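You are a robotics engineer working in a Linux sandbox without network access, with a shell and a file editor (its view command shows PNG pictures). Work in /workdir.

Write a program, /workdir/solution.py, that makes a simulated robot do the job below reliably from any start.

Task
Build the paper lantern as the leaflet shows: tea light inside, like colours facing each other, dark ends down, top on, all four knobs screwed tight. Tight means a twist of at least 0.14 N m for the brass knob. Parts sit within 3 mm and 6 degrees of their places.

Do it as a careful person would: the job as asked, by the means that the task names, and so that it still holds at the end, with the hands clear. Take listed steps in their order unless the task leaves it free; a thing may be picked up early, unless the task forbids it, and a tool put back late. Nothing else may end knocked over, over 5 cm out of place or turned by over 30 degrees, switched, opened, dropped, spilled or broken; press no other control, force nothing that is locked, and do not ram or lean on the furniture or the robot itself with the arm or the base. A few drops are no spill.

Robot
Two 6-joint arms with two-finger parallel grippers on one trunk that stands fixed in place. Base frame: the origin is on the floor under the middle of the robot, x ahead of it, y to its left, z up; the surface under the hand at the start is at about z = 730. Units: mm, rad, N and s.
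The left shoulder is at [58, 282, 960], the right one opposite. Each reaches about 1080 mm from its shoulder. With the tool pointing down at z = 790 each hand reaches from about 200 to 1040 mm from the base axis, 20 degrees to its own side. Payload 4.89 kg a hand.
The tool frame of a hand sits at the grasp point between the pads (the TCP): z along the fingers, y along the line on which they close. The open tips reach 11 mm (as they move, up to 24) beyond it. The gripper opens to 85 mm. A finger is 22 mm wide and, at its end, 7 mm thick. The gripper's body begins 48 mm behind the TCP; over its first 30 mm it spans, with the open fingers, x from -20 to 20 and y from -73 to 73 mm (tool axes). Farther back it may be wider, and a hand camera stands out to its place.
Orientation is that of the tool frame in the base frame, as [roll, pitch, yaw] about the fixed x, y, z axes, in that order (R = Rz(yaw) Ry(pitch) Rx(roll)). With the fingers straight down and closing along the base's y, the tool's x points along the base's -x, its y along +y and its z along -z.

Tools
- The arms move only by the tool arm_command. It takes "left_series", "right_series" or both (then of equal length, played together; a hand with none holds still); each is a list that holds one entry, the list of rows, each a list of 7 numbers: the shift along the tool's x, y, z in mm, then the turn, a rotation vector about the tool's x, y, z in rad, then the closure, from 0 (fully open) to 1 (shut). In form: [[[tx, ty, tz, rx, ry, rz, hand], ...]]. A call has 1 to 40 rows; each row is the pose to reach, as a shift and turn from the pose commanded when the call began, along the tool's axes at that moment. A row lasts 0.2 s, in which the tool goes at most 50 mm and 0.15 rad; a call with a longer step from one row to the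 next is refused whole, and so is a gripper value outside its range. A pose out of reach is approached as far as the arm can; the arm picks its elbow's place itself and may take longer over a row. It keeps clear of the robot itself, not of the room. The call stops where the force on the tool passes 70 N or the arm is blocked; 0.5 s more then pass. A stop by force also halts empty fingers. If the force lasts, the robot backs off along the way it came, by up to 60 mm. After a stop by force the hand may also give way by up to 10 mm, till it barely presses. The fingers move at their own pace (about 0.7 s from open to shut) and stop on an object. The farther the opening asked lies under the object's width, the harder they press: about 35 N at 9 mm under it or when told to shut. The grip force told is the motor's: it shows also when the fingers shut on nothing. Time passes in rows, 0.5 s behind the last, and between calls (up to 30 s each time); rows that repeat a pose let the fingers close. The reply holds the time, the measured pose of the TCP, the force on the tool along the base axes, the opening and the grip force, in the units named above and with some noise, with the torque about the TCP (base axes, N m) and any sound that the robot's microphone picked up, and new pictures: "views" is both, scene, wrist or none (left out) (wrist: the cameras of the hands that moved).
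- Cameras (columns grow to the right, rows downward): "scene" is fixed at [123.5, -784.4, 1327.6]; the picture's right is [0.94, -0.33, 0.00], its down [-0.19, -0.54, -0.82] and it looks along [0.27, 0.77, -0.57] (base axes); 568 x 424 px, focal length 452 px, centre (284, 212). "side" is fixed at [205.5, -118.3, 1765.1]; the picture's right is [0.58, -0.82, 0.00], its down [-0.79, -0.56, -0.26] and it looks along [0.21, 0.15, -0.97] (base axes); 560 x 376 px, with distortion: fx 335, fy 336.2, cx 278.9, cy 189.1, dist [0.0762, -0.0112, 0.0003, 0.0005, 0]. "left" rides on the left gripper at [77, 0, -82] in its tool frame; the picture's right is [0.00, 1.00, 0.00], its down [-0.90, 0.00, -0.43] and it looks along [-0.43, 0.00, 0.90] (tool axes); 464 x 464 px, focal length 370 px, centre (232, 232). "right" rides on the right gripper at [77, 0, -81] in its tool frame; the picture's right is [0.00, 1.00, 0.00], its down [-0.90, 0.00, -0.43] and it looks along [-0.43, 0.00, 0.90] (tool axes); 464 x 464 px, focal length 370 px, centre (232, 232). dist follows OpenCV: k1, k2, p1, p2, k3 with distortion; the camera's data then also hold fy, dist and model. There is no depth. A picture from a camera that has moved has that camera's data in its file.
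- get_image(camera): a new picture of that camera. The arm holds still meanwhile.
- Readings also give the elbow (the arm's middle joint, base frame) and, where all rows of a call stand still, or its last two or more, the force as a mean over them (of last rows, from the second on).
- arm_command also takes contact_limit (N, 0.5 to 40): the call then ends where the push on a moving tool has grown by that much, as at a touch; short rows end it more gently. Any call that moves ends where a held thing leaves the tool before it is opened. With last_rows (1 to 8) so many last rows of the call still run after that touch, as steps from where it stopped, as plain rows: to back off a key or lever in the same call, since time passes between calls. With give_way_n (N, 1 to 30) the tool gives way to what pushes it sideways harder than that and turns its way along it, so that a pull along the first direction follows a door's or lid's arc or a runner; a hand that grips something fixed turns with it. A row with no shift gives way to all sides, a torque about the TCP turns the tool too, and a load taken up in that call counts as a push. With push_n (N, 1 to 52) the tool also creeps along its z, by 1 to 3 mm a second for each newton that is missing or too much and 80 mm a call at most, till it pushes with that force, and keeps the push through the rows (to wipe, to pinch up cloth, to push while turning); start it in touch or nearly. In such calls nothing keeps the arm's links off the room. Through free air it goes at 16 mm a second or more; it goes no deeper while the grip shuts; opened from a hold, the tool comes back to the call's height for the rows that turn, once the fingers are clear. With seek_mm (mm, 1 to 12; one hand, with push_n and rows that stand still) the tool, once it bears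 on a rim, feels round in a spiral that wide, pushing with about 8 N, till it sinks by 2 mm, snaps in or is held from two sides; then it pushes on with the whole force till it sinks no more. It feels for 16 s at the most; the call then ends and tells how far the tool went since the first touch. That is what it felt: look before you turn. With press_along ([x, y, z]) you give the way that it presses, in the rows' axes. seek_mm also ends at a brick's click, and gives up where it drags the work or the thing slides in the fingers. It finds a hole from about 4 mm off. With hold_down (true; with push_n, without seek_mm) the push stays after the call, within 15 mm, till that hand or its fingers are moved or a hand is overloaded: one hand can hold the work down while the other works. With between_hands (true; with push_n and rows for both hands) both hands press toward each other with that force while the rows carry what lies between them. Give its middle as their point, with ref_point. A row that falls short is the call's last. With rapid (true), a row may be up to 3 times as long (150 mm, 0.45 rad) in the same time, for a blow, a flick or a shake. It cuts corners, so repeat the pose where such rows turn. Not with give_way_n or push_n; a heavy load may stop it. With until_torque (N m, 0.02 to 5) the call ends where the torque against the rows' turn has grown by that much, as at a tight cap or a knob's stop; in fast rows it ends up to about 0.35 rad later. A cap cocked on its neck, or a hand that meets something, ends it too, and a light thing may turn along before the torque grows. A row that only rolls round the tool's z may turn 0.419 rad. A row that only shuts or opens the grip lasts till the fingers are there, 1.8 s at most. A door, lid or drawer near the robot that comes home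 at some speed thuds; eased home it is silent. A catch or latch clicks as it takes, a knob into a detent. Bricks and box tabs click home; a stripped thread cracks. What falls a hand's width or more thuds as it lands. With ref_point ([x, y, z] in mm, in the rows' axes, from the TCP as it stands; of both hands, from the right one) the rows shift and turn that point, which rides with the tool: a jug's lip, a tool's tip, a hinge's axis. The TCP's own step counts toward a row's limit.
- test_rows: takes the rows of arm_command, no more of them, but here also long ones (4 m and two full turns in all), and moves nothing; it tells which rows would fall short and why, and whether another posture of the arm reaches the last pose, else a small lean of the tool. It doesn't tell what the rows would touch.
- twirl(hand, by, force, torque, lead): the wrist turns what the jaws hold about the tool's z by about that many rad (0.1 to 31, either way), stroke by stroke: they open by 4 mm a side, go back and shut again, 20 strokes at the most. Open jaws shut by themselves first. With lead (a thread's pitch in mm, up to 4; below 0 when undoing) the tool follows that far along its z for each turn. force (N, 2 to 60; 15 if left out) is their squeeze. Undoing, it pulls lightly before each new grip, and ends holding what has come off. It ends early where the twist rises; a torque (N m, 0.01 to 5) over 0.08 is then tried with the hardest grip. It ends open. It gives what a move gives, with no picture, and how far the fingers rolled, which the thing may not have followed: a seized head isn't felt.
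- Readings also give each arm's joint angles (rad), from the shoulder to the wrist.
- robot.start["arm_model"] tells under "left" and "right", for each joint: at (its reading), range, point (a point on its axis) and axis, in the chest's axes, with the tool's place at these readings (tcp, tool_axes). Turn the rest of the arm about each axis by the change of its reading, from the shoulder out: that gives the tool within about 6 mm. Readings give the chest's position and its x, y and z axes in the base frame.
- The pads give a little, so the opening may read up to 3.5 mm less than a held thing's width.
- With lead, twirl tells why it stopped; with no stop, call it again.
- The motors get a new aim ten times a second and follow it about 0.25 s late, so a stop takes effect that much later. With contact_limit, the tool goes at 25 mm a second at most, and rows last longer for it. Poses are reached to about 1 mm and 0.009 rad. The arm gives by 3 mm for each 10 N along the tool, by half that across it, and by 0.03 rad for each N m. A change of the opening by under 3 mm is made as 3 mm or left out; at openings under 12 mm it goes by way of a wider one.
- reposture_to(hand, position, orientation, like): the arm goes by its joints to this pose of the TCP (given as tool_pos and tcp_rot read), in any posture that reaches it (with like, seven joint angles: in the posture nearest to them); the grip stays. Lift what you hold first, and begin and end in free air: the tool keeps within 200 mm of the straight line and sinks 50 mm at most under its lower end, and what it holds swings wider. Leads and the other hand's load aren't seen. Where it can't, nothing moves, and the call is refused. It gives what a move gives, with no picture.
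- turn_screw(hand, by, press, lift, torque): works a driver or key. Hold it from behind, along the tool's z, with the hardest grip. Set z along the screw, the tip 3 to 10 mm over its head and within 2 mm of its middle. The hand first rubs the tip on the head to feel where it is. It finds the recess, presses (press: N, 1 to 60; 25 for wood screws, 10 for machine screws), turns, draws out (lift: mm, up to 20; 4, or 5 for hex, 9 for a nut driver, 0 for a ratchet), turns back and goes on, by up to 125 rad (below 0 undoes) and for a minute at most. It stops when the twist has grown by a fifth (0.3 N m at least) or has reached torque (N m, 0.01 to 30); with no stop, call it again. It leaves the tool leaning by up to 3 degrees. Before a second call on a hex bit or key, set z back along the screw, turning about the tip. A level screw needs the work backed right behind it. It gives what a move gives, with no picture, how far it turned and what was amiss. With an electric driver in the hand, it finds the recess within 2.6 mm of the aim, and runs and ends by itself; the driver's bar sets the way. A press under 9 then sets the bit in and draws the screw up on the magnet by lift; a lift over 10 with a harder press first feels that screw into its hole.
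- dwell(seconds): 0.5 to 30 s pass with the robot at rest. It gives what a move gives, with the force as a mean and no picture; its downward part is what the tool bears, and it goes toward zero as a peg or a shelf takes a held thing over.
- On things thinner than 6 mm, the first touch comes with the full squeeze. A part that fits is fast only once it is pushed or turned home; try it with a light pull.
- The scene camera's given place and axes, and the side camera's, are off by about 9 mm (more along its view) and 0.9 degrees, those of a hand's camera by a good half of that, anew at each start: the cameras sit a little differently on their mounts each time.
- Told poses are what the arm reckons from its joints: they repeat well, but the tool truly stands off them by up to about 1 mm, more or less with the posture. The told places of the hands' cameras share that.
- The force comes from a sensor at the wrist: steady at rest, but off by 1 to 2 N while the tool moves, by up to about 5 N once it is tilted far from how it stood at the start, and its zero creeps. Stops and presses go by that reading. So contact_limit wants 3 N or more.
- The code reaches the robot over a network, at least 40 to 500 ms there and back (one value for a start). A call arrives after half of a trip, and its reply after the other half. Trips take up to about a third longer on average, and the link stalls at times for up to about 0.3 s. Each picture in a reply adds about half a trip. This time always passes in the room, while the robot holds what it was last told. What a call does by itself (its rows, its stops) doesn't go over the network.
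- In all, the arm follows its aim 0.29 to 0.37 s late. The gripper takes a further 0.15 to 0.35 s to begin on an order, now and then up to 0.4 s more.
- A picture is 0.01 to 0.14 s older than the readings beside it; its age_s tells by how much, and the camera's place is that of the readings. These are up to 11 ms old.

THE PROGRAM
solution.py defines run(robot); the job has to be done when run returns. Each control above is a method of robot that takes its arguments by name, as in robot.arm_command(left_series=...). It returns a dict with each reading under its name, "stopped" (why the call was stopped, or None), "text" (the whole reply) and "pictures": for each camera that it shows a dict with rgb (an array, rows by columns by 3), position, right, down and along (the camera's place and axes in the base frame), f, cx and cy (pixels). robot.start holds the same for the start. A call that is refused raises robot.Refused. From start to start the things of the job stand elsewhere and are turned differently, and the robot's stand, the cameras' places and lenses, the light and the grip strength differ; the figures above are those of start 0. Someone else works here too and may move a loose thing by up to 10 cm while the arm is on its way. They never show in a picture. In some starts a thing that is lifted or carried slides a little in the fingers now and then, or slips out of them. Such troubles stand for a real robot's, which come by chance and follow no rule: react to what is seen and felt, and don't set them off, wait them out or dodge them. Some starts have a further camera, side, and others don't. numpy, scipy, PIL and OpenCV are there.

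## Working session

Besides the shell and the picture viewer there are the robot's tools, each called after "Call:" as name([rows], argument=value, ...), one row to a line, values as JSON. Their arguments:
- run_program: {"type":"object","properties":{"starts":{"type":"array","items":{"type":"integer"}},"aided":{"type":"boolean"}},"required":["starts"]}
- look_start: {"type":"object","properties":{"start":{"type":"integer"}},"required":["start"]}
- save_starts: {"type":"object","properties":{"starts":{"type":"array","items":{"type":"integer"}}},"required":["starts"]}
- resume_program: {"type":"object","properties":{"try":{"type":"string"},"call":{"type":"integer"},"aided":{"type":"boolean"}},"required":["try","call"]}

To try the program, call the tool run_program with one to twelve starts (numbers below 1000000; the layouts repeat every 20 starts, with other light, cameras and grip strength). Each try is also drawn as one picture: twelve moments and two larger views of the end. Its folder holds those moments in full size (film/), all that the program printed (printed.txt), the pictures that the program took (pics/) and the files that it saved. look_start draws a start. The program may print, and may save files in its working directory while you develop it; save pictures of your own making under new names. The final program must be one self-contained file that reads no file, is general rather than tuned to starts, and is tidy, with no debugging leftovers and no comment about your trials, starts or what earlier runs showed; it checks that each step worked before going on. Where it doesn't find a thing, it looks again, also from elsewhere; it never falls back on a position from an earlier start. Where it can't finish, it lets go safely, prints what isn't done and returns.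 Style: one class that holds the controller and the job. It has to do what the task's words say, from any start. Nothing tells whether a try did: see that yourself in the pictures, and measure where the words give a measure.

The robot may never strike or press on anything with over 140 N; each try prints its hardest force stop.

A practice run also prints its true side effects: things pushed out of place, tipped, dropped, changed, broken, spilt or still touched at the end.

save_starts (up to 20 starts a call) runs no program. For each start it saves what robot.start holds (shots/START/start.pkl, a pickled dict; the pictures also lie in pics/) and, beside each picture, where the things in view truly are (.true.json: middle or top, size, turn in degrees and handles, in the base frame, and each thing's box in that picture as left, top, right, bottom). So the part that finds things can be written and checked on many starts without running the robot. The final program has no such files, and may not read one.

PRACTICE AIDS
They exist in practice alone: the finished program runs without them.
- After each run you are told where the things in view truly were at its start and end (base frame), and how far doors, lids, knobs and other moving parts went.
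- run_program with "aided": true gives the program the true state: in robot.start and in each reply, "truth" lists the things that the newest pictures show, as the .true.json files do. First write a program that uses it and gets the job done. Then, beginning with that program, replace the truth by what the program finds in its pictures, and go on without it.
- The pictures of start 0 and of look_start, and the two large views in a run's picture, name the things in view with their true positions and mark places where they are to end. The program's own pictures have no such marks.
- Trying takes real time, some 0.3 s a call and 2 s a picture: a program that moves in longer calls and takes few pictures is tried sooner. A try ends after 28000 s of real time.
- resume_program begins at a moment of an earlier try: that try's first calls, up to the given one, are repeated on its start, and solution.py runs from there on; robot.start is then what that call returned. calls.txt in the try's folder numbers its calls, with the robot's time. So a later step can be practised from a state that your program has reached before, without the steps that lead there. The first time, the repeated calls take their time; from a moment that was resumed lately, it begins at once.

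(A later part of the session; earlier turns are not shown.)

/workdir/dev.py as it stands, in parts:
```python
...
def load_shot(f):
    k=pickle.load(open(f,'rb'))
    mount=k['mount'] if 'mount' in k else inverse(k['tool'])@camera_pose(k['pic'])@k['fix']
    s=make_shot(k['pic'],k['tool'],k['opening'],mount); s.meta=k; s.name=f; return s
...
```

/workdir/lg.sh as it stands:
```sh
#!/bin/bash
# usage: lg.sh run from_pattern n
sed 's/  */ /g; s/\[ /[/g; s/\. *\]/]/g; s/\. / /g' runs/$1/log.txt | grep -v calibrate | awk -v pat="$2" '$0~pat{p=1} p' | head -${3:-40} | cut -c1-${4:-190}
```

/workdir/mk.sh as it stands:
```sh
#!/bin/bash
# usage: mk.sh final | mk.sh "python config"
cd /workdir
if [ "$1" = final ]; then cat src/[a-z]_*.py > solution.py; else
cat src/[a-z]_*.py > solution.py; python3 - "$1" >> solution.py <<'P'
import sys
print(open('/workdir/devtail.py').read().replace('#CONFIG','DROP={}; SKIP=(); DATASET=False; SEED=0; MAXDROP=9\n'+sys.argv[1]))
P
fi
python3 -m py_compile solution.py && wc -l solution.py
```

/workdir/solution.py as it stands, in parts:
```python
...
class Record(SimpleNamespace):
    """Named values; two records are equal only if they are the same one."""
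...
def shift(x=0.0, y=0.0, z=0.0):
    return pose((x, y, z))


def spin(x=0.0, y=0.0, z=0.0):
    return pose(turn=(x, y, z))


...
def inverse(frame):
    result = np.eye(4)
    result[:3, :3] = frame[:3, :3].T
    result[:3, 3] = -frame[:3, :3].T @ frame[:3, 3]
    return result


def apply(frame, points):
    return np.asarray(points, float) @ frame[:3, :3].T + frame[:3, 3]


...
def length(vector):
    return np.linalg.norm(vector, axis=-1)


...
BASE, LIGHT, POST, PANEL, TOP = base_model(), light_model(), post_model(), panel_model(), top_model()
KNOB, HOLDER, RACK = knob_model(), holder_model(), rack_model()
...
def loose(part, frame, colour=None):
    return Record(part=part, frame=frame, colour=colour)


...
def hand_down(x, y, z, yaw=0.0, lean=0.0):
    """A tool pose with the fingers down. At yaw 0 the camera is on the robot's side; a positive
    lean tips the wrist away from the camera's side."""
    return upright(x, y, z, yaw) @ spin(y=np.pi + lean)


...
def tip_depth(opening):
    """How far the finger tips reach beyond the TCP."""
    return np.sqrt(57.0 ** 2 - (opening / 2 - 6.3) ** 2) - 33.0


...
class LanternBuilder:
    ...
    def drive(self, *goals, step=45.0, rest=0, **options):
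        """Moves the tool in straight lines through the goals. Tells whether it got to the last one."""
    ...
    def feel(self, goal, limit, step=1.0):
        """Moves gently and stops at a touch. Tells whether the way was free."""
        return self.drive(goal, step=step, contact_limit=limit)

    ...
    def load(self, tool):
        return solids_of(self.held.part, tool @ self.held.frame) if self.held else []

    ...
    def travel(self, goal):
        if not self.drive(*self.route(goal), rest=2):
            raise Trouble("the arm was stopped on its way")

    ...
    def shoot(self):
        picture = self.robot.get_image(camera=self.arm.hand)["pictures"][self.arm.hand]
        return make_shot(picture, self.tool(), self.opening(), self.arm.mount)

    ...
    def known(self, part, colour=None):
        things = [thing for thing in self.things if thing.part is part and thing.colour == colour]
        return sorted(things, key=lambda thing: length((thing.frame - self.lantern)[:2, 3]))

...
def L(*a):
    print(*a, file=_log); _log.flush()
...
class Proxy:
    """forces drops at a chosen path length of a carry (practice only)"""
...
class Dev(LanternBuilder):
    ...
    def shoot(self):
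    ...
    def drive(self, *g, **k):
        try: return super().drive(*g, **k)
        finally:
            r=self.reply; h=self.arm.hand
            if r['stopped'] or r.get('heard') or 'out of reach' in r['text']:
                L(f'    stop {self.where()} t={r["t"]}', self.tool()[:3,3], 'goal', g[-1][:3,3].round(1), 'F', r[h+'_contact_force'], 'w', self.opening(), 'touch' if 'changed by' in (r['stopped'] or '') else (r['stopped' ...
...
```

```bash
cd /workdir && cat > x0.py <<'E'
def flat_truth(b, near):
    t=[x for x in b.robot.get_image(camera='scene').get('truth') or [] if 'paper panel' in x['name']]
    t=min(t,key=lambda x:length(np.array(x['centre'])-near))
    return t
def restored(robot, pkl):
    k=_pk.load(open(pkl,'rb')); b=Dev.__new__(Dev); p=Proxy.__new__(Proxy); p.r=robot; p.left=None; p.dev=b; b.robot=p
    b.reply=robot.dwell(seconds=0.5)
    P={p.name:p for p in (BASE,LIGHT,POST,PANEL,TOP,KNOB,HOLDER,RACK)}
    b.arm=Record(hand=k['hand'],closure=0,table=k['table'],mount=k['mount']); b.arm.aim=b.tool(); b.arms={k['hand']:b.arm}
    b.lantern=k['lantern']; b.built=[(P[n],f) for n,f in k['built']]
    b.things=[loose(P[n],f,c) for n,f,c in k['things']]; b.held=None; b.lost=k.get('lost')
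    return b
E
ls runs/022_start1/*.pkl | tail -1
cat > x2.py <<'E'
def run(robot):
    b=restored(robot,'/workdir/runs/022_start1/s015.pkl')
    rack=b.known(RACK)[0].frame
    wall=rack@shift(-64.8,0,0)@spin(z=np.pi)
    near=apply(wall,(80,0,0)); t=flat_truth(b,near); c=t['centre']; L('start',c,t['yaw'])
    sign=1
    for force,opening,step in ((3,50,2),(10,50,2),(10,50,10),(20,50,5),(1,50,2),(3,50,0.7)):
        b.arm.closure=1-opening/85
        tool=hand_down(c[0],c[1],b.arm.table+2.3+tip_depth(opening),0)
        b.travel(shift(z=10)@tool); b.feel(shift(z=-5)@tool,3)
        a=b.arm.aim
        b.drive(a,rest=6,push_n=force); L('pressed',b.reply['left_contact_force']); 
        b.drive(shift(-25*sign,0,0)@b.arm.aim,step=step,push_n=force); L(b.reply['left_contact_force'])
        b.arm.aim=b.tool(); b.drive(shift(z=25)@b.arm.aim,rest=2)
        t=flat_truth(b,near); L('dragged',force,step,np.subtract(t['centre'],c),t['yaw']); c=t['centre']; sign=-sign
    # flip
    w,al=50,0.07
    b.arm.closure=1-w/85
    def pad(u,z,w=w,al=al):
        return wall@shift(u,0,z)@spin(z=-np.pi/2)@spin(x=-al)@spin(y=np.pi)@shift(0,-w/2,-tip_depth(w))
    along=apply(inverse(wall),c)[1]; wall=wall@shift(0,along,0); u0=apply(inverse(wall),c)[0]+52
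    b.travel(pad(u0+8,12)); b.feel(pad(u0+8,-4),3); z0=apply(inverse(wall)@b.tool(),(0,w/2,tip_depth(w)))[2]; L('z0',z0)
    b.drive(pad(u0+8,z0+0.2)); 
    b.feel(pad(98,z0+0.2),3); u1=apply(inverse(wall)@b.tool(),(0,w/2,tip_depth(w)))[0]; L('u1',u1,b.reply['left_contact_force'])
    t=flat_truth(b,near); L('at wall',t['centre'],t['yaw'])
    for th in (5,10,20,30,45,60,75):
        a=np.radians(th)
        b.drive(pad(min(u1,104)-104+104*np.cos(a)-min(th/10,2),z0+104*np.sin(a)-th/10),step=3,rest=2)
        t=flat_truth(b,near); L(th,t['centre'],t['tilt'],t['yaw'],b.reply['left_contact_force'])
    L([x for x in robot.get_image(camera='scene')['truth'] if 'holder' in x['name']])
E
./mk.sh "" && cat x0.py x2.py >> solution.py
```

```text
runs/022_start1/s012.pkl
1550 solution.py
```

```bash
cd /workdir && sed -i 's/s015.pkl/s012.pkl/' x2.py && ./mk.sh "" && cat x0.py x2.py >> solution.py
```

```text
1550 solution.py
```

Call:
resume_program(try="022_start1", call=76, aided=true)

```text
start 1: the program ran to its end; ended at 263 s after 58 calls; force stops 0; side effects: none; picture: runs/023_start1/film.png
truly, at the start (base frame, mm): lantern base middle [435.0, -3.0, 802.0], turned -92.0 degrees; battery tea light middle [431.0, -233.0, 756.0], turned -89.0 degrees; grooved post middle [495.0, -157.0, 793.0], turned -89.0 degrees; grooved post middle [496.0, -207.0, 793.0], turned -89.0 degrees; grooved post middle [496.0, -257.0, 793.0], turned -89.0 degrees; grooved post middle [497.0, -307.0, 793.0], turned -89.0 degrees; orange paper panel middle [379.0, 227.0, 790.0], turned -91.0 degrees; pink paper panel middle [424.0, 226.0, 790.0], turned -91.0 degrees; orange paper panel middle [469.0, 225.0, 790.0], turned -91.0 degrees; pink paper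 panel middle [514.0, 224.0, 790.0], turned -91.0 degrees; lantern top middle [602.0, 61.0, 753.0], turned -90.0 degrees; brass knob middle [368.0, -159.0, 749.0], turned -89.0 degrees; brass knob middle [389.0, -396.0, 741.0], turned -53.0 degrees; brass knob middle [298.0, -231.0, 741.0], turned 128.0 degrees; brass knob middle [491.0, -396.0, 741.0], turned 92.0 degrees; lantern leaflet middle [790.0, 11.0, 863.0], turned -91.0 degrees
truly, at the end (base frame, mm): lantern base middle [435.0, -3.0, 802.0], turned -92.0 degrees; battery tea light middle [431.0, -233.0, 756.0], turned -89.0 degrees; grooved post middle [495.0, -157.0, 793.0], turned -89.0 degrees; grooved post middle [496.0, -207.0, 793.0], turned -89.0 degrees; grooved post middle [496.0, -257.0, 793.0], turned -89.0 degrees; grooved post middle [497.0, -307.0, 793.0], turned -89.0 degrees; orange paper panel middle [379.0, 227.0, 790.0], turned -91.0 degrees; pink paper panel middle [424.0, 226.0, 790.0], turned -91.0 degrees; orange paper panel middle [483.0, 347.0, 731.0], turned 179.0 degrees; pink paper panel middle [514.0, 224.0, 790.0], turned -91.0 degrees; lantern top middle [602.0, 61.0, 753.0], turned -90.0 degrees; brass knob middle [368.0, -159.0, 749.0], turned -89.0 degrees; brass knob middle [389.0, -396.0, 741.0], turned -53.0 degrees; brass knob middle [298.0, -231.0, 741.0], turned 128.0 degrees; brass knob middle [491.0, -396.0, 741.0], turned 92.0 degrees; panel holder middle [447.0, 225.0, 748.0], turned -91.0 degrees
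```

```bash
cd /workdir && ./lg.sh $(ls runs | tail -1) start 60 220
```

```text
start [471.0, 364.0, 731.0] -179.0
 stop t=154.7 [471.4 364.1 752.3] goal [471 364 747.4] F [0.2, -0.1, 1.0] w 50.2 touch 
pressed [-0.2, 0.0, 2.9]
[1.8, -0.6, 3.5]
dragged 3 2 [-21 -1 0] -179.0
 stop t=167.8 [449.9 363.4 752.7] goal [450 363 747.4] F [-0.1, -0.2, 0.9] w 50.2 touch 
pressed [-2.1, -0.3, 11.7]
[-2.9, -0.1, 8.1]
dragged 10 2 [24 0 0] -179.0
 stop t=180.7 [474.3 363.3 752.4] goal [474 363 747.4] F [-0.3, -0.6, 1.2] w 50.2 touch 
pressed [-2.0, -0.9, 8.9]
[3.5, 0.7, 9.6]
dragged 10 10 [-23 0 0] -179.0
 stop t=191.4 [450 363.2 752.5] goal [451 363 747.4] F [0.0, -0.5, 1.2] w 50.2 touch 
pressed [-3.4, -0.6, 20.5]
[-6.8, 0.6, 17.6]
 stop t=196.7 [474.8 362.9 770.4] goal [474.4 362.9 776.9] F [0.2, -0.5, -0.6] w 50.2 stopped in row 3 (left hand): the held thing left the tool; the commanded pose is now the 
dragged 20 5 [25 -1 0] -179.0
 stop t=202.9 [476.3 361.7 752.5] goal [476 362 747.4] F [0.4, -0.3, 1.0] w 50.2 touch 
pressed [0.1, -0.2, 1.1]
[1.0, -0.4, 2.2]
dragged 1 2 [-10 1 0] -179.0
 stop t=216.1 [465.3 362.8 752.5] goal [466 363 747.4] F [0.3, -0.3, 0.8] w 50.2 touch 
pressed [-0.3, -0.1, 3.2]
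[-1.3, 0.6, 3.6]
dragged 3 0.7 [18 0 0] -179.0
 stop t=234.1 [484.4 399.6 752.6] goal [484.5 399.5 748.3] F [0.0, 0.3, 1.0] w 50.2 touch 
z0 0.26613833841105716
 stop t=241.1 [484.3 376 753] goal [484 364.4 752.8] F [0.3, 0.6, 0.4] w 50.2 touch 
u1 109.5379261961524 [0.3, 0.6, 0.4]
at wall [483.0, 347.0, 731.0] 179.0
5 [483.0, 347.0, 731.0] 90 179.0 [-0.1, 0.3, 0.1]
10 [483.0, 347.0, 731.0] 90 179.0 [-0.1, -0.1, -0.1]
20 [483.0, 347.0, 731.0] 90 179.0 [0.0, 0.0, -0.1]
30 [483.0, 347.0, 731.0] 90 179.0 [-0.1, 0.0, -0.1]
45 [483.0, 347.0, 731.0] 90 179.0 [0.2, 0.2, 0.1]
60 [483.0, 347.0, 731.0] 90 179.0 [0.0, 0.2, -0.1]
75 [483.0, 347.0, 731.0] 90 179.0 [-0.3, 0.4, 0.3]
[{'name': 'panel holder', 'centre': [447.0, 225.0, 748.0], 'size': [130.0, 190.0, 36.0], 'yaw': -91.0, 'tilt': 0, 'foot_top_z': [730.0, 766.0]}]
```

```bash
cd /workdir && cat > x2.py <<'E'
def run(robot):
    b=restored(robot,'/workdir/runs/022_start1/s012.pkl')
    rack=b.known(RACK)[0].frame
    wall0=rack@shift(-64.8,0,0)@spin(z=np.pi)
    near=apply(wall0,(80,0,0))
    for w,al,lift,push in ((50,0.07,0.5,1.0),(50,0.07,0.5,2.5),(70,0.05,0.3,2.5)):
        t=flat_truth(b,near); c=t['centre']; L('start',c,t['yaw'],t['tilt'])
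        b.arm.closure=1-w/85
        def pad(u,z):
            return wall@shift(u,0,z)@spin(z=-np.pi/2)@spin(x=-al)@spin(y=np.pi)@shift(0,-w/2,-tip_depth(w))
        def now(): return apply(inverse(wall)@b.tool(),(0,w/2,tip_depth(w)))
        along=apply(inverse(wall0),c)[1]; wall=wall0@shift(0,along,0); u0=apply(inverse(wall),c)[0]+52
        b.travel(pad(u0+8,12)); b.feel(pad(u0+8,-4),3); z0=now()[2]; L('z0',z0)
        b.drive(pad(u0+8,z0+lift),rest=1); 
        b.drive(pad(104-push,z0+lift),step=3,rest=3); L('u1',now(),b.reply['left_contact_force'])
        t=flat_truth(b,near); L('at wall',t['centre'],t['yaw'])
        for th in (3,10,20,30,45,60,75):
            a=np.radians(th)
            b.drive(pad(104*np.cos(a)-push-min(th/20,1),z0+lift+104*np.sin(a)-th/10),step=3,rest=2)
            t=flat_truth(b,near); L(th,t['centre'],t['tilt'],t['yaw'],b.reply['left_contact_force'])
        L([x['centre'] for x in robot.get_image(camera='scene')['truth'] if 'holder' in x['name']])
        b.drive(shift(z=10)@pad(120,40),rest=2)
        b.drive(shift(z=60)@b.arm.aim)
E
./mk.sh "" && cat x0.py x2.py >> solution.py
```

```text
1550 solution.py
```

Call:
resume_program(try="022_start1", call=76, aided=true)

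```text
start 1: the program ran to its end; ended at 256 s after 70 calls; force stops 0; side effects: none; picture: runs/024_start1/film.png
truly, at the start (base frame, mm): lantern base middle [435.0, -3.0, 802.0], turned -92.0 degrees; battery tea light middle [431.0, -233.0, 756.0], turned -89.0 degrees; grooved post middle [495.0, -157.0, 793.0], turned -89.0 degrees; grooved post middle [496.0, -207.0, 793.0], turned -89.0 degrees; grooved post middle [496.0, -257.0, 793.0], turned -89.0 degrees; grooved post middle [497.0, -307.0, 793.0], turned -89.0 degrees; orange paper panel middle [379.0, 227.0, 790.0], turned -91.0 degrees; pink paper panel middle [424.0, 226.0, 790.0], turned -91.0 degrees; orange paper panel middle [469.0, 225.0, 790.0], turned -91.0 degrees; pink paper panel middle [514.0, 224.0, 790.0], turned -91.0 degrees; lantern top middle [602.0, 61.0, 753.0], turned -90.0 degrees; brass knob middle [368.0, -159.0, 749.0], turned -89.0 degrees; brass knob middle [389.0, -396.0, 741.0], turned -53.0 degrees; brass knob middle [298.0, -231.0, 741.0], turned 128.0 degrees; brass knob middle [491.0, -396.0, 741.0], turned 92.0 degrees; lantern leaflet middle [790.0, 11.0, 863.0], turned -91.0 degrees
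truly, at the end (base frame, mm): lantern base middle [435.0, -3.0, 802.0], turned -92.0 degrees; battery tea light middle [431.0, -233.0, 756.0], turned -89.0 degrees; grooved post middle [495.0, -157.0, 793.0], turned -89.0 degrees; grooved post middle [496.0, -207.0, 793.0], turned -89.0 degrees; grooved post middle [496.0, -257.0, 793.0], turned -89.0 degrees; grooved post middle [497.0, -307.0, 793.0], turned -89.0 degrees; orange paper panel middle [379.0, 226.0, 790.0], turned -91.0 degrees; pink paper panel middle [424.0, 226.0, 790.0], turned -91.0 degrees; orange paper panel middle [470.0, 342.0, 731.0], turned 179.0 degrees; pink paper panel middle [514.0, 224.0, 790.0], turned -91.0 degrees; lantern top middle [602.0, 61.0, 753.0], turned -90.0 degrees; brass knob middle [368.0, -159.0, 749.0], turned -89.0 degrees; brass knob middle [389.0, -396.0, 741.0], turned -53.0 degrees; brass knob middle [298.0, -231.0, 741.0], turned 128.0 degrees; brass knob middle [491.0, -396.0, 741.0], turned 92.0 degrees; panel holder middle [447.0, 225.0, 748.0], turned -91.0 degrees
```

```bash
cd /workdir && ./lg.sh $(ls runs | tail -1) start 60 220
```

```text
start [471.0, 364.0, 731.0] -179.0 90
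 stop t=155.1 [472.1 400.5 752.3] goal [471.5 400.5 748.3] F [0.0, -0.2, 0.5] w 50.2 touch 
z0 0.08364420054367017
u1 [103.01 0 1.71] [0.0, 1.1, 3.1]
at wall [471.0, 343.0, 731.0] -180.0
3 [471.0, 343.0, 731.0] 90 -180.0 [-0.2, 0.2, 0.1]
10 [471.0, 343.0, 731.0] 90 -180.0 [0.0, 0.3, -0.3]
20 [471.0, 343.0, 731.0] 90 -180.0 [0.0, -0.2, 0.0]
30 [471.0, 343.0, 731.0] 90 -180.0 [0.0, -0.2, 0.2]
45 [471.0, 343.0, 731.0] 90 -180.0 [0.1, 0.7, -0.1]
60 [471.0, 343.0, 731.0] 90 -180.0 [0.2, 0.4, 0.0]
75 [471.0, 343.0, 731.0] 90 -180.0 [-0.1, -0.1, 0.0]
[[447.0, 225.0, 748.0]]
start [471.0, 343.0, 731.0] -180.0 90
 stop t=191.4 [471.7 379.3 752.4] goal [471.5 379.5 748.3] F [0.0, 0.0, 0.5] w 50.2 touch 
z0 0.23080394810636662
u1 [101.62 -0.04 1.81] [0.9, 1.1, 2.8]
at wall [471.0, 342.0, 731.0] 180.0
3 [471.0, 342.0, 731.0] 90 180.0 [0.0, 0.1, -0.1]
10 [471.0, 342.0, 731.0] 90 180.0 [0.3, 0.0, -0.1]
20 [471.0, 342.0, 731.0] 90 180.0 [0.0, 0.1, 0.5]
30 [471.0, 342.0, 731.0] 90 180.0 [-0.2, 0.1, 0.2]
45 [471.0, 342.0, 731.0] 90 180.0 [-0.2, 0.3, -0.2]
60 [471.0, 342.0, 731.0] 90 180.0 [0.1, 0.7, 0.3]
75 [471.0, 342.0, 731.0] 90 180.0 [0.3, 0.2, -0.1]
[[447.0, 225.0, 748.0]]
start [471.0, 342.0, 731.0] 180.0 90
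 stop t=227.0 [471.7 367.9 747.9] goal [471.3 367.9 743.7] F [0.6, -0.1, 1.1] w 70.0 touch 
z0 0.14981382222258333
u1 [101.82 0.05 1.66] [0.4, 1.8, 3.0]
at wall [470.0, 342.0, 731.0] 179.0
3 [470.0, 342.0, 731.0] 90 179.0 [-0.1, 0.2, 0.1]
10 [470.0, 342.0, 731.0] 90 179.0 [0.1, 0.0, -0.2]
20 [470.0, 342.0, 731.0] 90 179.0 [0.0, 0.4, -0.1]
30 [470.0, 342.0, 731.0] 90 179.0 [-0.1, 0.2, 0.2]
45 [470.0, 342.0, 731.0] 90 179.0 [0.2, 0.3, 0.3]
60 [470.0, 342.0, 731.0] 90 179.0 [-0.3, 0.6, 0.1]
75 [470.0, 342.0, 731.0] 90 179.0 [-0.1, 0.3, 0.6]
[[447.0, 225.0, 748.0]]
```

```bash
cd /workdir && cat > x2.py <<'E'
def run(robot):
    b=restored(robot,'/workdir/runs/022_start1/s012.pkl')
    rack=b.known(RACK)[0].frame
    wall0=rack@shift(-64.8,0,0)@spin(z=np.pi)
    near=apply(wall0,(80,0,0))
    for w,al,lift in ((80,0.04,-0.5),(80,0.0,-0.5)):
        t=flat_truth(b,near); c=t['centre']; L('start',c,t['yaw'],t['tilt'])
        b.arm.closure=1-w/85
        def pad(u,z):
            return wall@shift(u,0,z)@spin(z=-np.pi/2)@spin(x=-al)@spin(y=np.pi)@shift(0,-w/2,-tip_depth(w))
        def now(): return apply(inverse(wall)@b.tool(),(0,w/2,tip_depth(w)))
        along=apply(inverse(wall0),c)[1]; wall=wall0@shift(0,along+(0 if al else 0),0); u0=apply(inverse(wall),c)[0]+52
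        if not al:
            # only one finger over the panel's width: come in with the other beside the panel
            pass
        b.travel(pad(u0+8,12)); b.feel(pad(u0+8,-4),3); z0=now()[2]; L('z0',z0)
        b.drive(pad(107,z0+lift),step=3,rest=3,contact_limit=20); 
        for u in np.arange(106,99,-0.5):
            b.drive(pad(u,z0+lift),rest=4,contact_limit=20); L('u',u,now(),b.reply['left_contact_force'],b.opening())
        t=flat_truth(b,near); L('at wall',t['centre'],t['yaw'])
        L([x['centre'] for x in robot.get_image(camera='scene')['truth'] if 'holder' in x['name']])
        b.shoot()
        b.drive(shift(z=10)@pad(120,40),rest=2)
        b.drive(shift(z=60)@b.arm.aim)
        break
E
./mk.sh "" && cat x0.py x2.py >> solution.py
```

```text
1550 solution.py
```

Call:
resume_program(try="022_start1", call=76, aided=true)

```text
start 1: the program ran to its end; ended at 189 s after 24 calls; force stops 0; side effects: none; picture: runs/025_start1/film.png
truly, at the start (base frame, mm): lantern base middle [435.0, -3.0, 802.0], turned -92.0 degrees; battery tea light middle [431.0, -233.0, 756.0], turned -89.0 degrees; grooved post middle [495.0, -157.0, 793.0], turned -89.0 degrees; grooved post middle [496.0, -207.0, 793.0], turned -89.0 degrees; grooved post middle [496.0, -257.0, 793.0], turned -89.0 degrees; grooved post middle [497.0, -307.0, 793.0], turned -89.0 degrees; orange paper panel middle [379.0, 227.0, 790.0], turned -91.0 degrees; pink paper panel middle [424.0, 226.0, 790.0], turned -91.0 degrees; orange paper panel middle [469.0, 225.0, 790.0], turned -91.0 degrees; pink paper panel middle [514.0, 224.0, 790.0], turned -91.0 degrees; lantern top middle [602.0, 61.0, 753.0], turned -90.0 degrees; brass knob middle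 [368.0, -159.0, 749.0], turned -89.0 degrees; brass knob middle [389.0, -396.0, 741.0], turned -53.0 degrees; brass knob middle [298.0, -231.0, 741.0], turned 128.0 degrees; brass knob middle [491.0, -396.0, 741.0], turned 92.0 degrees; lantern leaflet middle [790.0, 11.0, 863.0], turned -91.0 degrees
truly, at the end (base frame, mm): lantern base middle [435.0, -3.0, 802.0], turned -92.0 degrees; battery tea light middle [431.0, -233.0, 756.0], turned -89.0 degrees; grooved post middle [495.0, -157.0, 793.0], turned -89.0 degrees; grooved post middle [496.0, -207.0, 793.0], turned -89.0 degrees; grooved post middle [496.0, -257.0, 793.0], turned -89.0 degrees; grooved post middle [497.0, -307.0, 793.0], turned -89.0 degrees; orange paper panel middle [379.0, 226.0, 790.0], turned -91.0 degrees; pink paper panel middle [424.0, 225.0, 790.0], turned -91.0 degrees; orange paper panel middle [470.0, 342.0, 731.0], turned 179.0 degrees; pink paper panel middle [514.0, 224.0, 790.0], turned -91.0 degrees; lantern top middle [602.0, 61.0, 753.0], turned -90.0 degrees; brass knob middle [368.0, -159.0, 749.0], turned -89.0 degrees; brass knob middle [389.0, -396.0, 741.0], turned -53.0 degrees; brass knob middle [298.0, -231.0, 741.0], turned 128.0 degrees; brass knob middle [491.0, -396.0, 741.0], turned 92.0 degrees; panel holder middle [447.0, 225.0, 748.0], turned -91.0 degrees
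```

```bash
cd /workdir && R=$(ls runs | tail -1); ./lg.sh $R start 60 220; python3 - <<E
from dev import *
s=load_shot('runs/$R/s000.pkl'); cv2.imwrite('v/a.png',cv2.resize(s.rgb[200:,:,::-1].clip(0,255).astype(np.uint8),None,fx=2.5,fy=2.5,interpolation=cv2.INTER_CUBIC))
E
```

```text
start [471.0, 364.0, 731.0] -179.0 90
 stop t=155.1 [471.6 384.4 744.1] goal [471.3 384.5 740.3] F [0.3, -0.6, 1.1] w 79.9 touch 
z0 -0.07915932664284853
u 106.0 [106.69 -0.2 0.94] [0.5, 0.8, 3.7] 80.5
u 105.5 [106.32 -0.11 0.82] [0.0, 1.2, 5.0] 80.5
u 105.0 [105.99 0.33 1.24] [0.1, 0.8, 3.8] 80.5
u 104.5 [105.2 -0.25 1.14] [-0.5, 0.3, 3.8] 80.5
u 104.0 [104.82 -0.23 1.02] [0.3, 1.1, 5.0] 80.5
u 103.5 [104.29 0.17 1.14] [0.4, 0.8, 3.6] 80.5
u 103.0 [104.19 0.17 1.24] [0.0, 0.4, 4.0] 80.5
u 102.5 [103.55 -0.21 1.1 ] [-0.6, 2.1, 5.1] 80.5
u 102.0 [103.11 -0.15 1.28] [0.4, 1.6, 3.8] 80.5
u 101.5 [103.01 -0.15 1.28] [0.3, 1.5, 3.7] 80.5
u 101.0 [102.02 -0.37 1.42] [0.6, 1.1, 3.9] 80.5
u 100.5 [101.75 -0.28 1.3 ] [0.6, 1.8, 5.0] 80.5
u 100.0 [101.12 -0.08 1.32] [0.6, 1.4, 3.8] 80.5
u 99.5 [100.25 -0.22 1.3 ] [-0.5, 2.2, 5.2] 80.5
at wall [470.0, 342.0, 731.0] 179.0
[[447.0, 225.0, 748.0]]
 shot 0 t=184.8 [471 351 745] -0.01
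```

View /workdir/v/a.png

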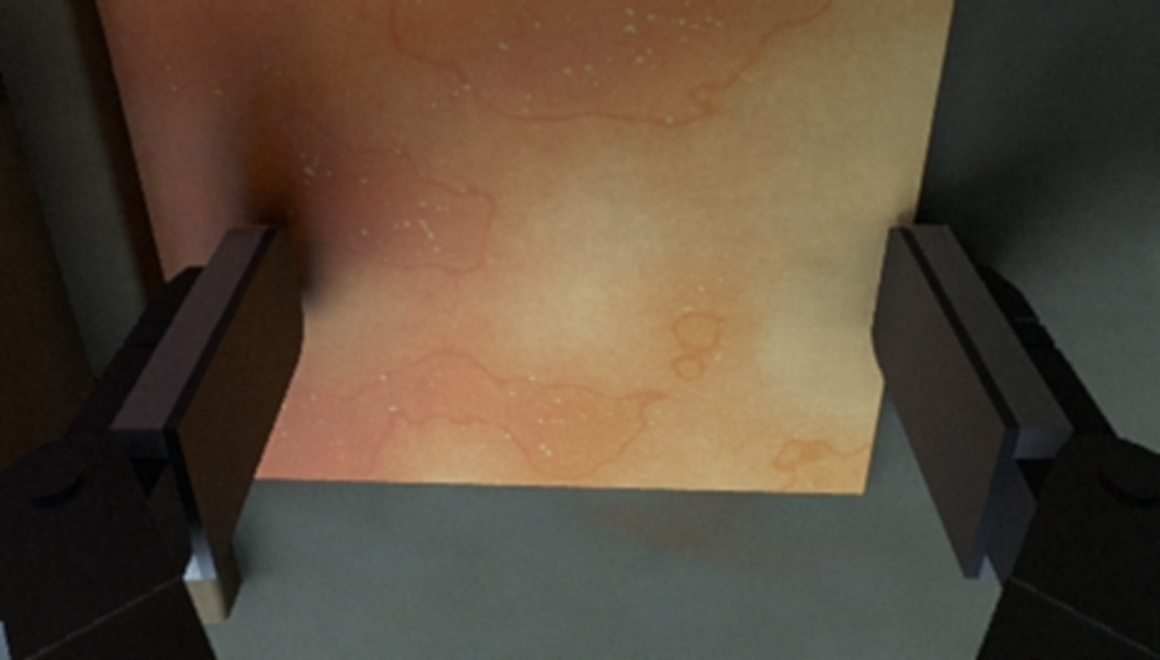

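```bash
cd /workdir && cat > x2.py <<'E'
def run(robot):
    b=restored(robot,'/workdir/runs/022_start1/s012.pkl')
    rack=b.known(RACK)[0].frame
    wall0=rack@shift(-64.8,0,0)@spin(z=np.pi)
    near=apply(wall0,(80,0,0))
    for w,al,lift in ((60,0.055,0.2),):
        t=flat_truth(b,near); c=t['centre']; L('start',c,t['yaw'],t['tilt'])
        b.arm.closure=1-w/85
        def pad(u,z):
            return wall@shift(u,0,z)@spin(z=-np.pi/2)@spin(x=-al)@spin(y=np.pi)@shift(0,-w/2,-tip_depth(w))
        def now(): return apply(inverse(wall)@b.tool(),(0,w/2,tip_depth(w)))
        along=apply(inverse(wall0),c)[1]; wall=wall0@shift(0,along+(0 if al else 0),0); u0=apply(inverse(wall),c)[0]+52
        b.travel(pad(u0+8,12)); b.feel(pad(u0+8,-4),3); z0=now()[2]; L('z0',z0)
        for z in (1,0.5,0,-0.5,-1,-1.5,0.5):
            b.drive(pad(u0+8,z),rest=4,contact_limit=20); L('z',z,now(),b.reply['left_contact_force'],b.opening())
        for u in [*np.arange(u0+4,108,-4),*np.arange(107,101,-0.5)]:
            b.drive(pad(u,z0+lift),step=2,rest=4,contact_limit=20); t=flat_truth(b,near) if u>107 or u%1==0 else {'centre':0}
            L('u',round(u,1),now(),b.reply['left_contact_force'],b.opening(),t['centre'])
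        b.drive(shift(z=10)@pad(120,40),rest=2)
        b.drive(shift(z=60)@b.arm.aim)
E
./mk.sh "" && cat x0.py x2.py >> solution.py
```

```text
1550 solution.py
```

Call:
resume_program(try="022_start1", call=76, aided=true)

```text
start 1: the program ran to its end; ended at 212 s after 43 calls; force stops 0; side effects: none; picture: runs/026_start1/film.png
truly, at the start (base frame, mm): lantern base middle [435.0, -3.0, 802.0], turned -92.0 degrees; battery tea light middle [431.0, -233.0, 756.0], turned -89.0 degrees; grooved post middle [495.0, -157.0, 793.0], turned -89.0 degrees; grooved post middle [496.0, -207.0, 793.0], turned -89.0 degrees; grooved post middle [496.0, -257.0, 793.0], turned -89.0 degrees; grooved post middle [497.0, -307.0, 793.0], turned -89.0 degrees; orange paper panel middle [379.0, 227.0, 790.0], turned -91.0 degrees; pink paper panel middle [424.0, 226.0, 790.0], turned -91.0 degrees; orange paper panel middle [469.0, 225.0, 790.0], turned -91.0 degrees; pink paper panel middle [514.0, 224.0, 790.0], turned -91.0 degrees; lantern top middle [602.0, 61.0, 753.0], turned -90.0 degrees; brass knob middle [368.0, -159.0, 749.0], turned -89.0 degrees; brass knob middle [389.0, -396.0, 741.0], turned -53.0 degrees; brass knob middle [298.0, -231.0, 741.0], turned 128.0 degrees; brass knob middle [491.0, -396.0, 741.0], turned 92.0 degrees; lantern leaflet middle [790.0, 11.0, 863.0], turned -91.0 degrees
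truly, at the end (base frame, mm): lantern base middle [435.0, -3.0, 802.0], turned -92.0 degrees; battery tea light middle [431.0, -233.0, 756.0], turned -89.0 degrees; grooved post middle [495.0, -157.0, 793.0], turned -89.0 degrees; grooved post middle [496.0, -207.0, 793.0], turned -89.0 degrees; grooved post middle [496.0, -257.0, 793.0], turned -89.0 degrees; grooved post middle [497.0, -307.0, 793.0], turned -89.0 degrees; orange paper panel middle [379.0, 226.0, 790.0], turned -91.0 degrees; pink paper panel middle [424.0, 226.0, 790.0], turned -91.0 degrees; orange paper panel middle [470.0, 343.0, 731.0], turned -180.0 degrees; pink paper panel middle [514.0, 224.0, 790.0], turned -91.0 degrees; lantern top middle [602.0, 61.0, 753.0], turned -90.0 degrees; brass knob middle [368.0, -159.0, 749.0], turned -89.0 degrees; brass knob middle [389.0, -396.0, 741.0], turned -53.0 degrees; brass knob middle [298.0, -231.0, 741.0], turned 128.0 degrees; brass knob middle [491.0, -396.0, 741.0], turned 92.0 degrees; panel holder middle [447.0, 225.0, 748.0], turned -91.0 degrees
```

```bash
cd /workdir && R=$(ls runs | tail -1); ./lg.sh $R start 60 220
```

```text
start [471.0, 364.0, 731.0] -179.0 90
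 stop t=155.2 [471.9 394.9 750.2] goal [471.4 395.1 746.2] F [0.1, -0.1, 0.9] w 60.1 touch 
z0 -0.030863472800735536
z 1 [134.33 0.23 1.17] [0.4, -0.3, 0.4] 60.1
z 0.5 [134.33 0.23 0.27] [0.3, 0.1, 0.4] 60.1
z 0 [134.23 0.23 0.17] [0.3, 0.0, 0.4] 60.1
z -0.5 [134.27 0.23 0.13] [0.2, -0.6, 2.9] 60.1
z -1 [134.27 0.23 0.13] [0.0, -0.5, 3.1] 60.1
z -1.5 [134.27 0.23 0.13] [0.0, -0.7, 3.0] 60.1
z 0.5 [134.23 0.23 0.17] [0.1, 0.2, 0.9] 60.1
u 129.9 [130.63 0.18 0.17] [0.4, 0.4, 0.1] 60.1 [471.0, 364.0, 731.0]
u 125.9 [125.93 0.02 0.47] [0.1, 0.5, 0.2] 60.1 [471.0, 364.0, 731.0]
u 121.9 [122.25 0.23 0.9 ] [-0.2, 0.0, 0.3] 60.1 [470.0, 360.0, 731.0]
u 117.9 [118.73 0.25 1.01] [-0.1, 1.2, 2.3] 60.1 [470.0, 357.0, 731.0]
u 113.9 [114.63 0.34 0.81] [0.3, 1.2, 3.1] 60.1 [470.0, 353.0, 731.0]
u 109.9 [110.33 0.64 1.31] [0.5, 1.2, 2.9] 60.1 [470.0, 349.0, 731.0]
u 107.0 [107.73 0.11 1.41] [0.4, 1.4, 3.0] 60.1 [470.0, 347.0, 731.0]
u 106.5 [107.63 0.2 1.41] [0.5, 1.1, 3.2] 60.1 0
u 106.0 [106.23 0.09 1.31] [0.2, 1.6, 3.2] 60.1 [470.0, 345.0, 731.0]
u 105.5 [106.13 0.08 1.31] [0.2, 1.3, 3.0] 60.1 0
u 105.0 [105.53 0.48 1.21] [0.7, 1.5, 3.0] 60.1 [470.0, 345.0, 731.0]
u 104.5 [105.43 0.58 1.21] [0.4, 1.1, 3.1] 60.1 0
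u 104.0 [104.33 0.26 1.21] [-0.1, 1.5, 3.1] 60.1 [470.0, 343.0, 731.0]
u 103.5 [104.13 0.26 1.21] [-0.1, 1.4, 3.2] 60.1 0
u 103.0 [103.63 0.55 1.31] [0.8, 2.0, 3.2] 60.1 [470.0, 343.0, 731.0]
u 102.5 [103.13 0.15 1.71] [-0.1, 1.0, 3.6] 60.1 0
u 102.0 [102.83 0.44 1.81] [0.7, 2.1, 3.3] 60.1 [470.0, 343.0, 731.0]
u 101.5 [102.73 0.44 1.81] [0.4, 1.9, 3.3] 60.1 0
```

```bash
cd /workdir && cat > x2.py <<'E'
def run(robot):
    b=restored(robot,'/workdir/runs/022_start1/s012.pkl')
    rack=b.known(RACK)[0].frame
    wall0=rack@shift(-64.8,0,0)@spin(z=np.pi)
    near=apply(wall0,(80,0,0))
    b.arm.closure=1
    for turn in ((0,0,0),(0.2,0,0),(0.4,0,0),(0.6,0,0),(0,0.2,0),(0,0.4,0),(0,0.6,0),(0,0.785,0)):
        T=hand_down(330,400,b.arm.table)@spin(*turn)@shift(z=-tip_depth(0))
        b.travel(shift(z=14)@T); b.feel(shift(z=-4)@T,3,step=0.7)
        z=apply(b.tool(),(0,0,tip_depth(0)))[2]-b.arm.table
        L('tilt',turn,round(z,2),'per sin',round(z/max(np.sin(max(turn)),1e-3),2),b.reply['left_contact_force'],b.opening())
    t=flat_truth(b,near); c=t['centre']
    along=apply(inverse(wall0),c)[1]; wall=wall0@shift(0,along,0)
    for name,yaw,half,tilt in (('narrow',0,11,0),('outer',-np.pi/2,7,0)):
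        t=flat_truth(b,near); c=t['centre'];u0=apply(inverse(wall),c)[0]+52; L('start',name,c)
        def tip(u,z): return wall@shift(u+half,0,z)@spin(z=yaw)@spin(y=np.pi)@shift(0,0,-tip_depth(0))
        def now(): return apply(inverse(wall)@b.tool(),(0,0,tip_depth(0)))-(half,0,0)
        b.travel(tip(u0+8,12)); b.feel(tip(u0+8,-4),3); z0=now()[2]; L('z0',z0)
        for u in [u0+4,u0,u0-2,u0-4,u0-6,u0-8]:
            b.drive(tip(u,z0+0.4),step=2,rest=4,contact_limit=20); t=flat_truth(b,near)
            L('u',round(u,1),now(),b.reply['left_contact_force'],round(apply(inverse(wall),t['centre'])[0]+52,1))
        b.drive(shift(z=10)@tip(135,40),rest=2)
        b.drive(shift(z=60)@b.arm.aim)
E
./mk.sh "" && cat x0.py x2.py >> solution.py
```

```text
1550 solution.py
```

Call:
resume_program(try="022_start1", call=76, aided=true)

```text
start 1: the program crashed; ended at 151 s after 2 calls; force stops 0; side effects: none; picture: runs/027_start1/film.png
truly, at the start (base frame, mm): lantern base middle [435.0, -3.0, 802.0], turned -92.0 degrees; battery tea light middle [431.0, -233.0, 756.0], turned -89.0 degrees; grooved post middle [495.0, -157.0, 793.0], turned -89.0 degrees; grooved post middle [496.0, -207.0, 793.0], turned -89.0 degrees; grooved post middle [496.0, -257.0, 793.0], turned -89.0 degrees; grooved post middle [497.0, -307.0, 793.0], turned -89.0 degrees; orange paper panel middle [379.0, 227.0, 790.0], turned -91.0 degrees; pink paper panel middle [424.0, 226.0, 790.0], turned -91.0 degrees; orange paper panel middle [469.0, 225.0, 790.0], turned -91.0 degrees; pink paper panel middle [514.0, 224.0, 790.0], turned -91.0 degrees; lantern top middle [602.0, 61.0, 753.0], turned -90.0 degrees; brass knob middle [368.0, -159.0, 749.0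], turned -89.0 degrees; brass knob middle [389.0, -396.0, 741.0], turned -53.0 degrees; brass knob middle [298.0, -231.0, 741.0], turned 128.0 degrees; brass knob middle [491.0, -396.0, 741.0], turned 92.0 degrees; lantern leaflet middle [790.0, 11.0, 863.0], turned -91.0 degrees
truly, at the end (base frame, mm): lantern base middle [435.0, -3.0, 802.0], turned -92.0 degrees; battery tea light middle [431.0, -233.0, 756.0], turned -89.0 degrees; grooved post middle [495.0, -157.0, 793.0], turned -89.0 degrees; grooved post middle [496.0, -207.0, 793.0], turned -89.0 degrees; grooved post middle [496.0, -257.0, 793.0], turned -89.0 degrees; grooved post middle [497.0, -307.0, 793.0], turned -89.0 degrees; orange paper panel middle [379.0, 227.0, 790.0], turned -91.0 degrees; pink paper panel middle [424.0, 226.0, 790.0], turned -91.0 degrees; orange paper panel middle [471.0, 364.0, 731.0], turned -179.0 degrees; pink paper panel middle [514.0, 224.0, 790.0], turned -91.0 degrees; lantern top middle [602.0, 61.0, 753.0], turned -90.0 degrees; brass knob middle [368.0, -159.0, 749.0], turned -89.0 degrees; brass knob middle [389.0, -396.0, 741.0], turned -53.0 degrees; brass knob middle [298.0, -231.0, 741.0], turned 128.0 degrees; brass knob middle [491.0, -396.0, 741.0], turned 92.0 degrees; panel holder middle [447.0, 225.0, 748.0], turned -91.0 degrees
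Traceback (most recent call last):
  File "solution.py", line 1571, in run
    b.travel(shift(z=14)@T); b.feel(shift(z=-4)@T,3,step=0.7)
    ~~~~~~~~^^^^^^^^^^^^^^^
  File "solution.py", line 857, in travel
    raise Trouble("the arm was stopped on its way")
<run_path>.Trouble: the arm was stopped on its way
```

```bash
cd /workdir && R=$(ls runs | tail -1); ./lg.sh $R tilt 60 220 | grep -v stop
```

```text
(no output)
```

```bash
cd /workdir && cat runs/027_start1/log.txt; cat runs/027_start1/calls.txt | tail -3
```

```text
    stop travel t=151.0 [330.8 400.1 777.1] goal [330.  400.  766.9] F [0.3, 0.1, 0.6] w 0.0 REACH? 
76 143.9 s arm_command
77 145.1 s dwell
78 151.0 s arm_command
```

```bash
cd /workdir && sed -i 's/hand_down(330,400/hand_down(400,445/' x2.py && ./mk.sh "" && cat x0.py x2.py >> solution.py
```

```text
1550 solution.py
```

Call:
resume_program(try="022_start1", call=76, aided=true)

```text
start 1: the program ran to its end; ended at 258 s after 52 calls; force stops 0; side effects: none; picture: runs/028_start1/film.png
truly, at the start (base frame, mm): lantern base middle [435.0, -3.0, 802.0], turned -92.0 degrees; battery tea light middle [431.0, -233.0, 756.0], turned -89.0 degrees; grooved post middle [495.0, -157.0, 793.0], turned -89.0 degrees; grooved post middle [496.0, -207.0, 793.0], turned -89.0 degrees; grooved post middle [496.0, -257.0, 793.0], turned -89.0 degrees; grooved post middle [497.0, -307.0, 793.0], turned -89.0 degrees; orange paper panel middle [379.0, 227.0, 790.0], turned -91.0 degrees; pink paper panel middle [424.0, 226.0, 790.0], turned -91.0 degrees; orange paper panel middle [469.0, 225.0, 790.0], turned -91.0 degrees; pink paper panel middle [514.0, 224.0, 790.0], turned -91.0 degrees; lantern top middle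 [602.0, 61.0, 753.0], turned -90.0 degrees; brass knob middle [368.0, -159.0, 749.0], turned -89.0 degrees; brass knob middle [389.0, -396.0, 741.0], turned -53.0 degrees; brass knob middle [298.0, -231.0, 741.0], turned 128.0 degrees; brass knob middle [491.0, -396.0, 741.0], turned 92.0 degrees; lantern leaflet middle [790.0, 11.0, 863.0], turned -91.0 degrees
truly, at the end (base frame, mm): lantern base middle [435.0, -3.0, 802.0], turned -92.0 degrees; battery tea light middle [431.0, -233.0, 756.0], turned -89.0 degrees; grooved post middle [495.0, -157.0, 793.0], turned -89.0 degrees; grooved post middle [496.0, -207.0, 793.0], turned -89.0 degrees; grooved post middle [496.0, -257.0, 793.0], turned -89.0 degrees; grooved post middle [497.0, -307.0, 793.0], turned -89.0 degrees; orange paper panel middle [379.0, 227.0, 790.0], turned -91.0 degrees; pink paper panel middle [424.0, 226.0, 790.0], turned -91.0 degrees; orange paper panel middle [470.0, 350.0, 731.0], turned 179.0 degrees; pink paper panel middle [514.0, 224.0, 790.0], turned -91.0 degrees; lantern top middle [602.0, 61.0, 753.0], turned -90.0 degrees; brass knob middle [368.0, -159.0, 749.0], turned -89.0 degrees; brass knob middle [389.0, -396.0, 741.0], turned -53.0 degrees; brass knob middle [298.0, -231.0, 741.0], turned 128.0 degrees; brass knob middle [491.0, -396.0, 741.0], turned 92.0 degrees; panel holder middle [447.0, 225.0, 748.0], turned -91.0 degrees
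```

```bash
cd /workdir && R=$(ls runs | tail -1); ./lg.sh $R tilt 60 220 | grep -v stop
```

```text
tilt (0, 0, 0) 0.45 per sin 451.04 [0.4, -0.2, 1.0] 0.0
tilt (0.2, 0, 0) 1.31 per sin 6.6 [0.5, 0.5, 1.3] 0.0
tilt (0.4, 0, 0) 2.25 per sin 5.78 [0.9, 0.2, 1.8] 0.0
tilt (0.6, 0, 0) 3.02 per sin 5.35 [1.0, 0.6, 2.1] 0.0
tilt (0, 0.2, 0) 2.73 per sin 13.75 [-0.3, -0.8, 0.9] 0.0
tilt (0, 0.4, 0) 4.73 per sin 12.14 [-0.2, -1.5, 1.4] 0.0
tilt (0, 0.6, 0) 6.77 per sin 11.99 [-0.6, -2.4, 1.4] 0.0
tilt (0, 0.785, 0) 8.54 per sin 12.08 [-0.5, -2.3, 1.6] 0.0
start narrow [471.0, 364.0, 731.0]
z0 0.29564482437081097
u 129.9 [130.62 0.91 0.1 ] [0.0, 0.2, 0.1] 125.9
u 125.9 [125.82 0.95 0.4 ] [0.1, 0.0, 0.0] 125.9
u 123.9 [124.12 0.83 0.2 ] [0.1, 0.2, 0.2] 123.9
u 121.9 [122.43 0.6 0.2 ] [0.0, 0.4, 0.5] 121.9
u 119.9 [119.82 0.87 0.2 ] [-0.2, 0.4, 0.6] 119.9
u 117.9 [118.03 0.45 0.4 ] [0.1, 0.3, 0.5] 117.9
start outer [470.0, 356.0, 731.0]
z0 0.1955287620418602
u 121.9 [122.52 -0.66 0.2 ] [-0.2, 0.2, 0.4] 117.9
u 117.9 [117.72 -0.63 0.1 ] [-0.2, 0.4, 0.5] 117.9
u 115.9 [116.33 -1.04 0.2 ] [-0.1, 0.0, 0.3] 116.9
u 113.9 [114.02 -0.57 0.2 ] [-0.1, -0.1, 0.4] 114.9
u 111.9 [112.12 -0.3 0.8 ] [-0.1, 0.1, 1.2] 113.9
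u 109.9 [109.72 -0.88 1] [-0.2, 0.6, 2.1] 111.9
```

```bash
cd /workdir && cat > x2.py <<'E'
def run(robot):
    b=restored(robot,'/workdir/runs/022_start1/s012.pkl')
    rack=b.known(RACK)[0].frame
    wall0=rack@shift(-64.8,0,0)@spin(z=np.pi)
    near=apply(wall0,(80,0,0))
    for name,atwall,push in (('narrow',0,0),('pad',0,0),('narrow',1,1),('narrow',1,2.5),('pad',1,1.5)):
        t=flat_truth(b,near); c=t['centre']; along=apply(inverse(wall0),c)[1]; wall=wall0@shift(0,along,0)
        u0=apply(inverse(wall),c)[0]+52; L('start',name,atwall,c,t['tilt'],t['yaw'],round(u0,1))
        w=50 if name=='pad' else 40
        b.arm.closure=1-w/85
        off=shift(0,-w/2,-tip_depth(w)) if name=='pad' else shift(-11,0,-tip_depth(w))
        rot=spin(z=-np.pi/2)@spin(x=-0.07)@spin(y=np.pi) if name=='pad' else spin(y=np.pi)
        def tip(u,z): return wall@shift(u,0,z)@rot@off
        def now(): return (inverse(wall)@b.tool()@inverse(off))[:3,3]
        b.travel(tip(u0+8,12)); b.feel(tip(u0+8,-4),3); z0=now()[2]; L('z0',z0)
        b.drive(tip(u0+2,z0+0.3),step=2,rest=2)
        if not atwall:
            b.drive(tip(u0,z0+0.3),tip(u0-3,z0+3),tip(u0-6,z0+8),step=1,rest=3)
            t=flat_truth(b,near); L('lift',now(),t['centre'],t['tilt'],b.reply['left_contact_force'])
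        else:
            b.drive(tip(105,z0+0.3),step=2,rest=3); L('at',now(),b.reply['left_contact_force'])
            b.drive(tip(104.3-push,z0+0.3),step=1,rest=2); L('at',now(),b.reply['left_contact_force'])
            for th in (3,10,20,30,45,60,75):
                a=np.radians(th)
                b.drive(tip(104.3*np.cos(a)-push-min(th/20,1),z0+104*np.sin(a)-th/10),step=3,rest=2)
                t=flat_truth(b,near); L(th,t['centre'],t['tilt'],t['yaw'],b.reply['left_contact_force'])
                if th==10 and t['tilt']==90: break
            L([x['centre'] for x in robot.get_image(camera='scene')['truth'] if 'holder' in x['name']])
        b.drive(shift(z=10)@tip(135,40),rest=2)
        b.drive(shift(z=60)@b.arm.aim)
E
./mk.sh "" && cat x0.py x2.py >> solution.py
```

```text
1550 solution.py
```

Call:
resume_program(try="022_start1", call=76, aided=true)

```text
start 1: the program ran to its end; ended at 253 s after 56 calls; force stops 0; side effects: none; picture: runs/029_start1/film.png
truly, at the start (base frame, mm): lantern base middle [435.0, -3.0, 802.0], turned -92.0 degrees; battery tea light middle [431.0, -233.0, 756.0], turned -89.0 degrees; grooved post middle [495.0, -157.0, 793.0], turned -89.0 degrees; grooved post middle [496.0, -207.0, 793.0], turned -89.0 degrees; grooved post middle [496.0, -257.0, 793.0], turned -89.0 degrees; grooved post middle [497.0, -307.0, 793.0], turned -89.0 degrees; orange paper panel middle [379.0, 227.0, 790.0], turned -91.0 degrees; pink paper panel middle [424.0, 226.0, 790.0], turned -91.0 degrees; orange paper panel middle [469.0, 225.0, 790.0], turned -91.0 degrees; pink paper panel middle [514.0, 224.0, 790.0], turned -91.0 degrees; lantern top middle [602.0, 61.0, 753.0], turned -90.0 degrees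; brass knob middle [368.0, -159.0, 749.0], turned -89.0 degrees; brass knob middle [389.0, -396.0, 741.0], turned -53.0 degrees; brass knob middle [298.0, -231.0, 741.0], turned 128.0 degrees; brass knob middle [491.0, -396.0, 741.0], turned 92.0 degrees; lantern leaflet middle [790.0, 11.0, 863.0], turned -91.0 degrees
truly, at the end (base frame, mm): lantern base middle [435.0, -3.0, 802.0], turned -92.0 degrees; battery tea light middle [431.0, -233.0, 756.0], turned -89.0 degrees; grooved post middle [495.0, -157.0, 793.0], turned -89.0 degrees; grooved post middle [496.0, -207.0, 793.0], turned -89.0 degrees; grooved post middle [496.0, -257.0, 793.0], turned -89.0 degrees; grooved post middle [497.0, -307.0, 793.0], turned -89.0 degrees; orange paper panel middle [379.0, 224.0, 790.0], turned -91.0 degrees; pink paper panel middle [424.0, 223.0, 790.0], turned -91.0 degrees; orange paper panel middle [470.0, 340.0, 731.0], turned 179.0 degrees; pink paper panel middle [514.0, 222.0, 790.0], turned -91.0 degrees; lantern top middle [602.0, 61.0, 753.0], turned -90.0 degrees; brass knob middle [368.0, -159.0, 749.0], turned -89.0 degrees; brass knob middle [389.0, -396.0, 741.0], turned -53.0 degrees; brass knob middle [298.0, -231.0, 741.0], turned 128.0 degrees; brass knob middle [491.0, -396.0, 741.0], turned 92.0 degrees; panel holder middle [446.0, 223.0, 748.0], turned -91.0 degrees
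```

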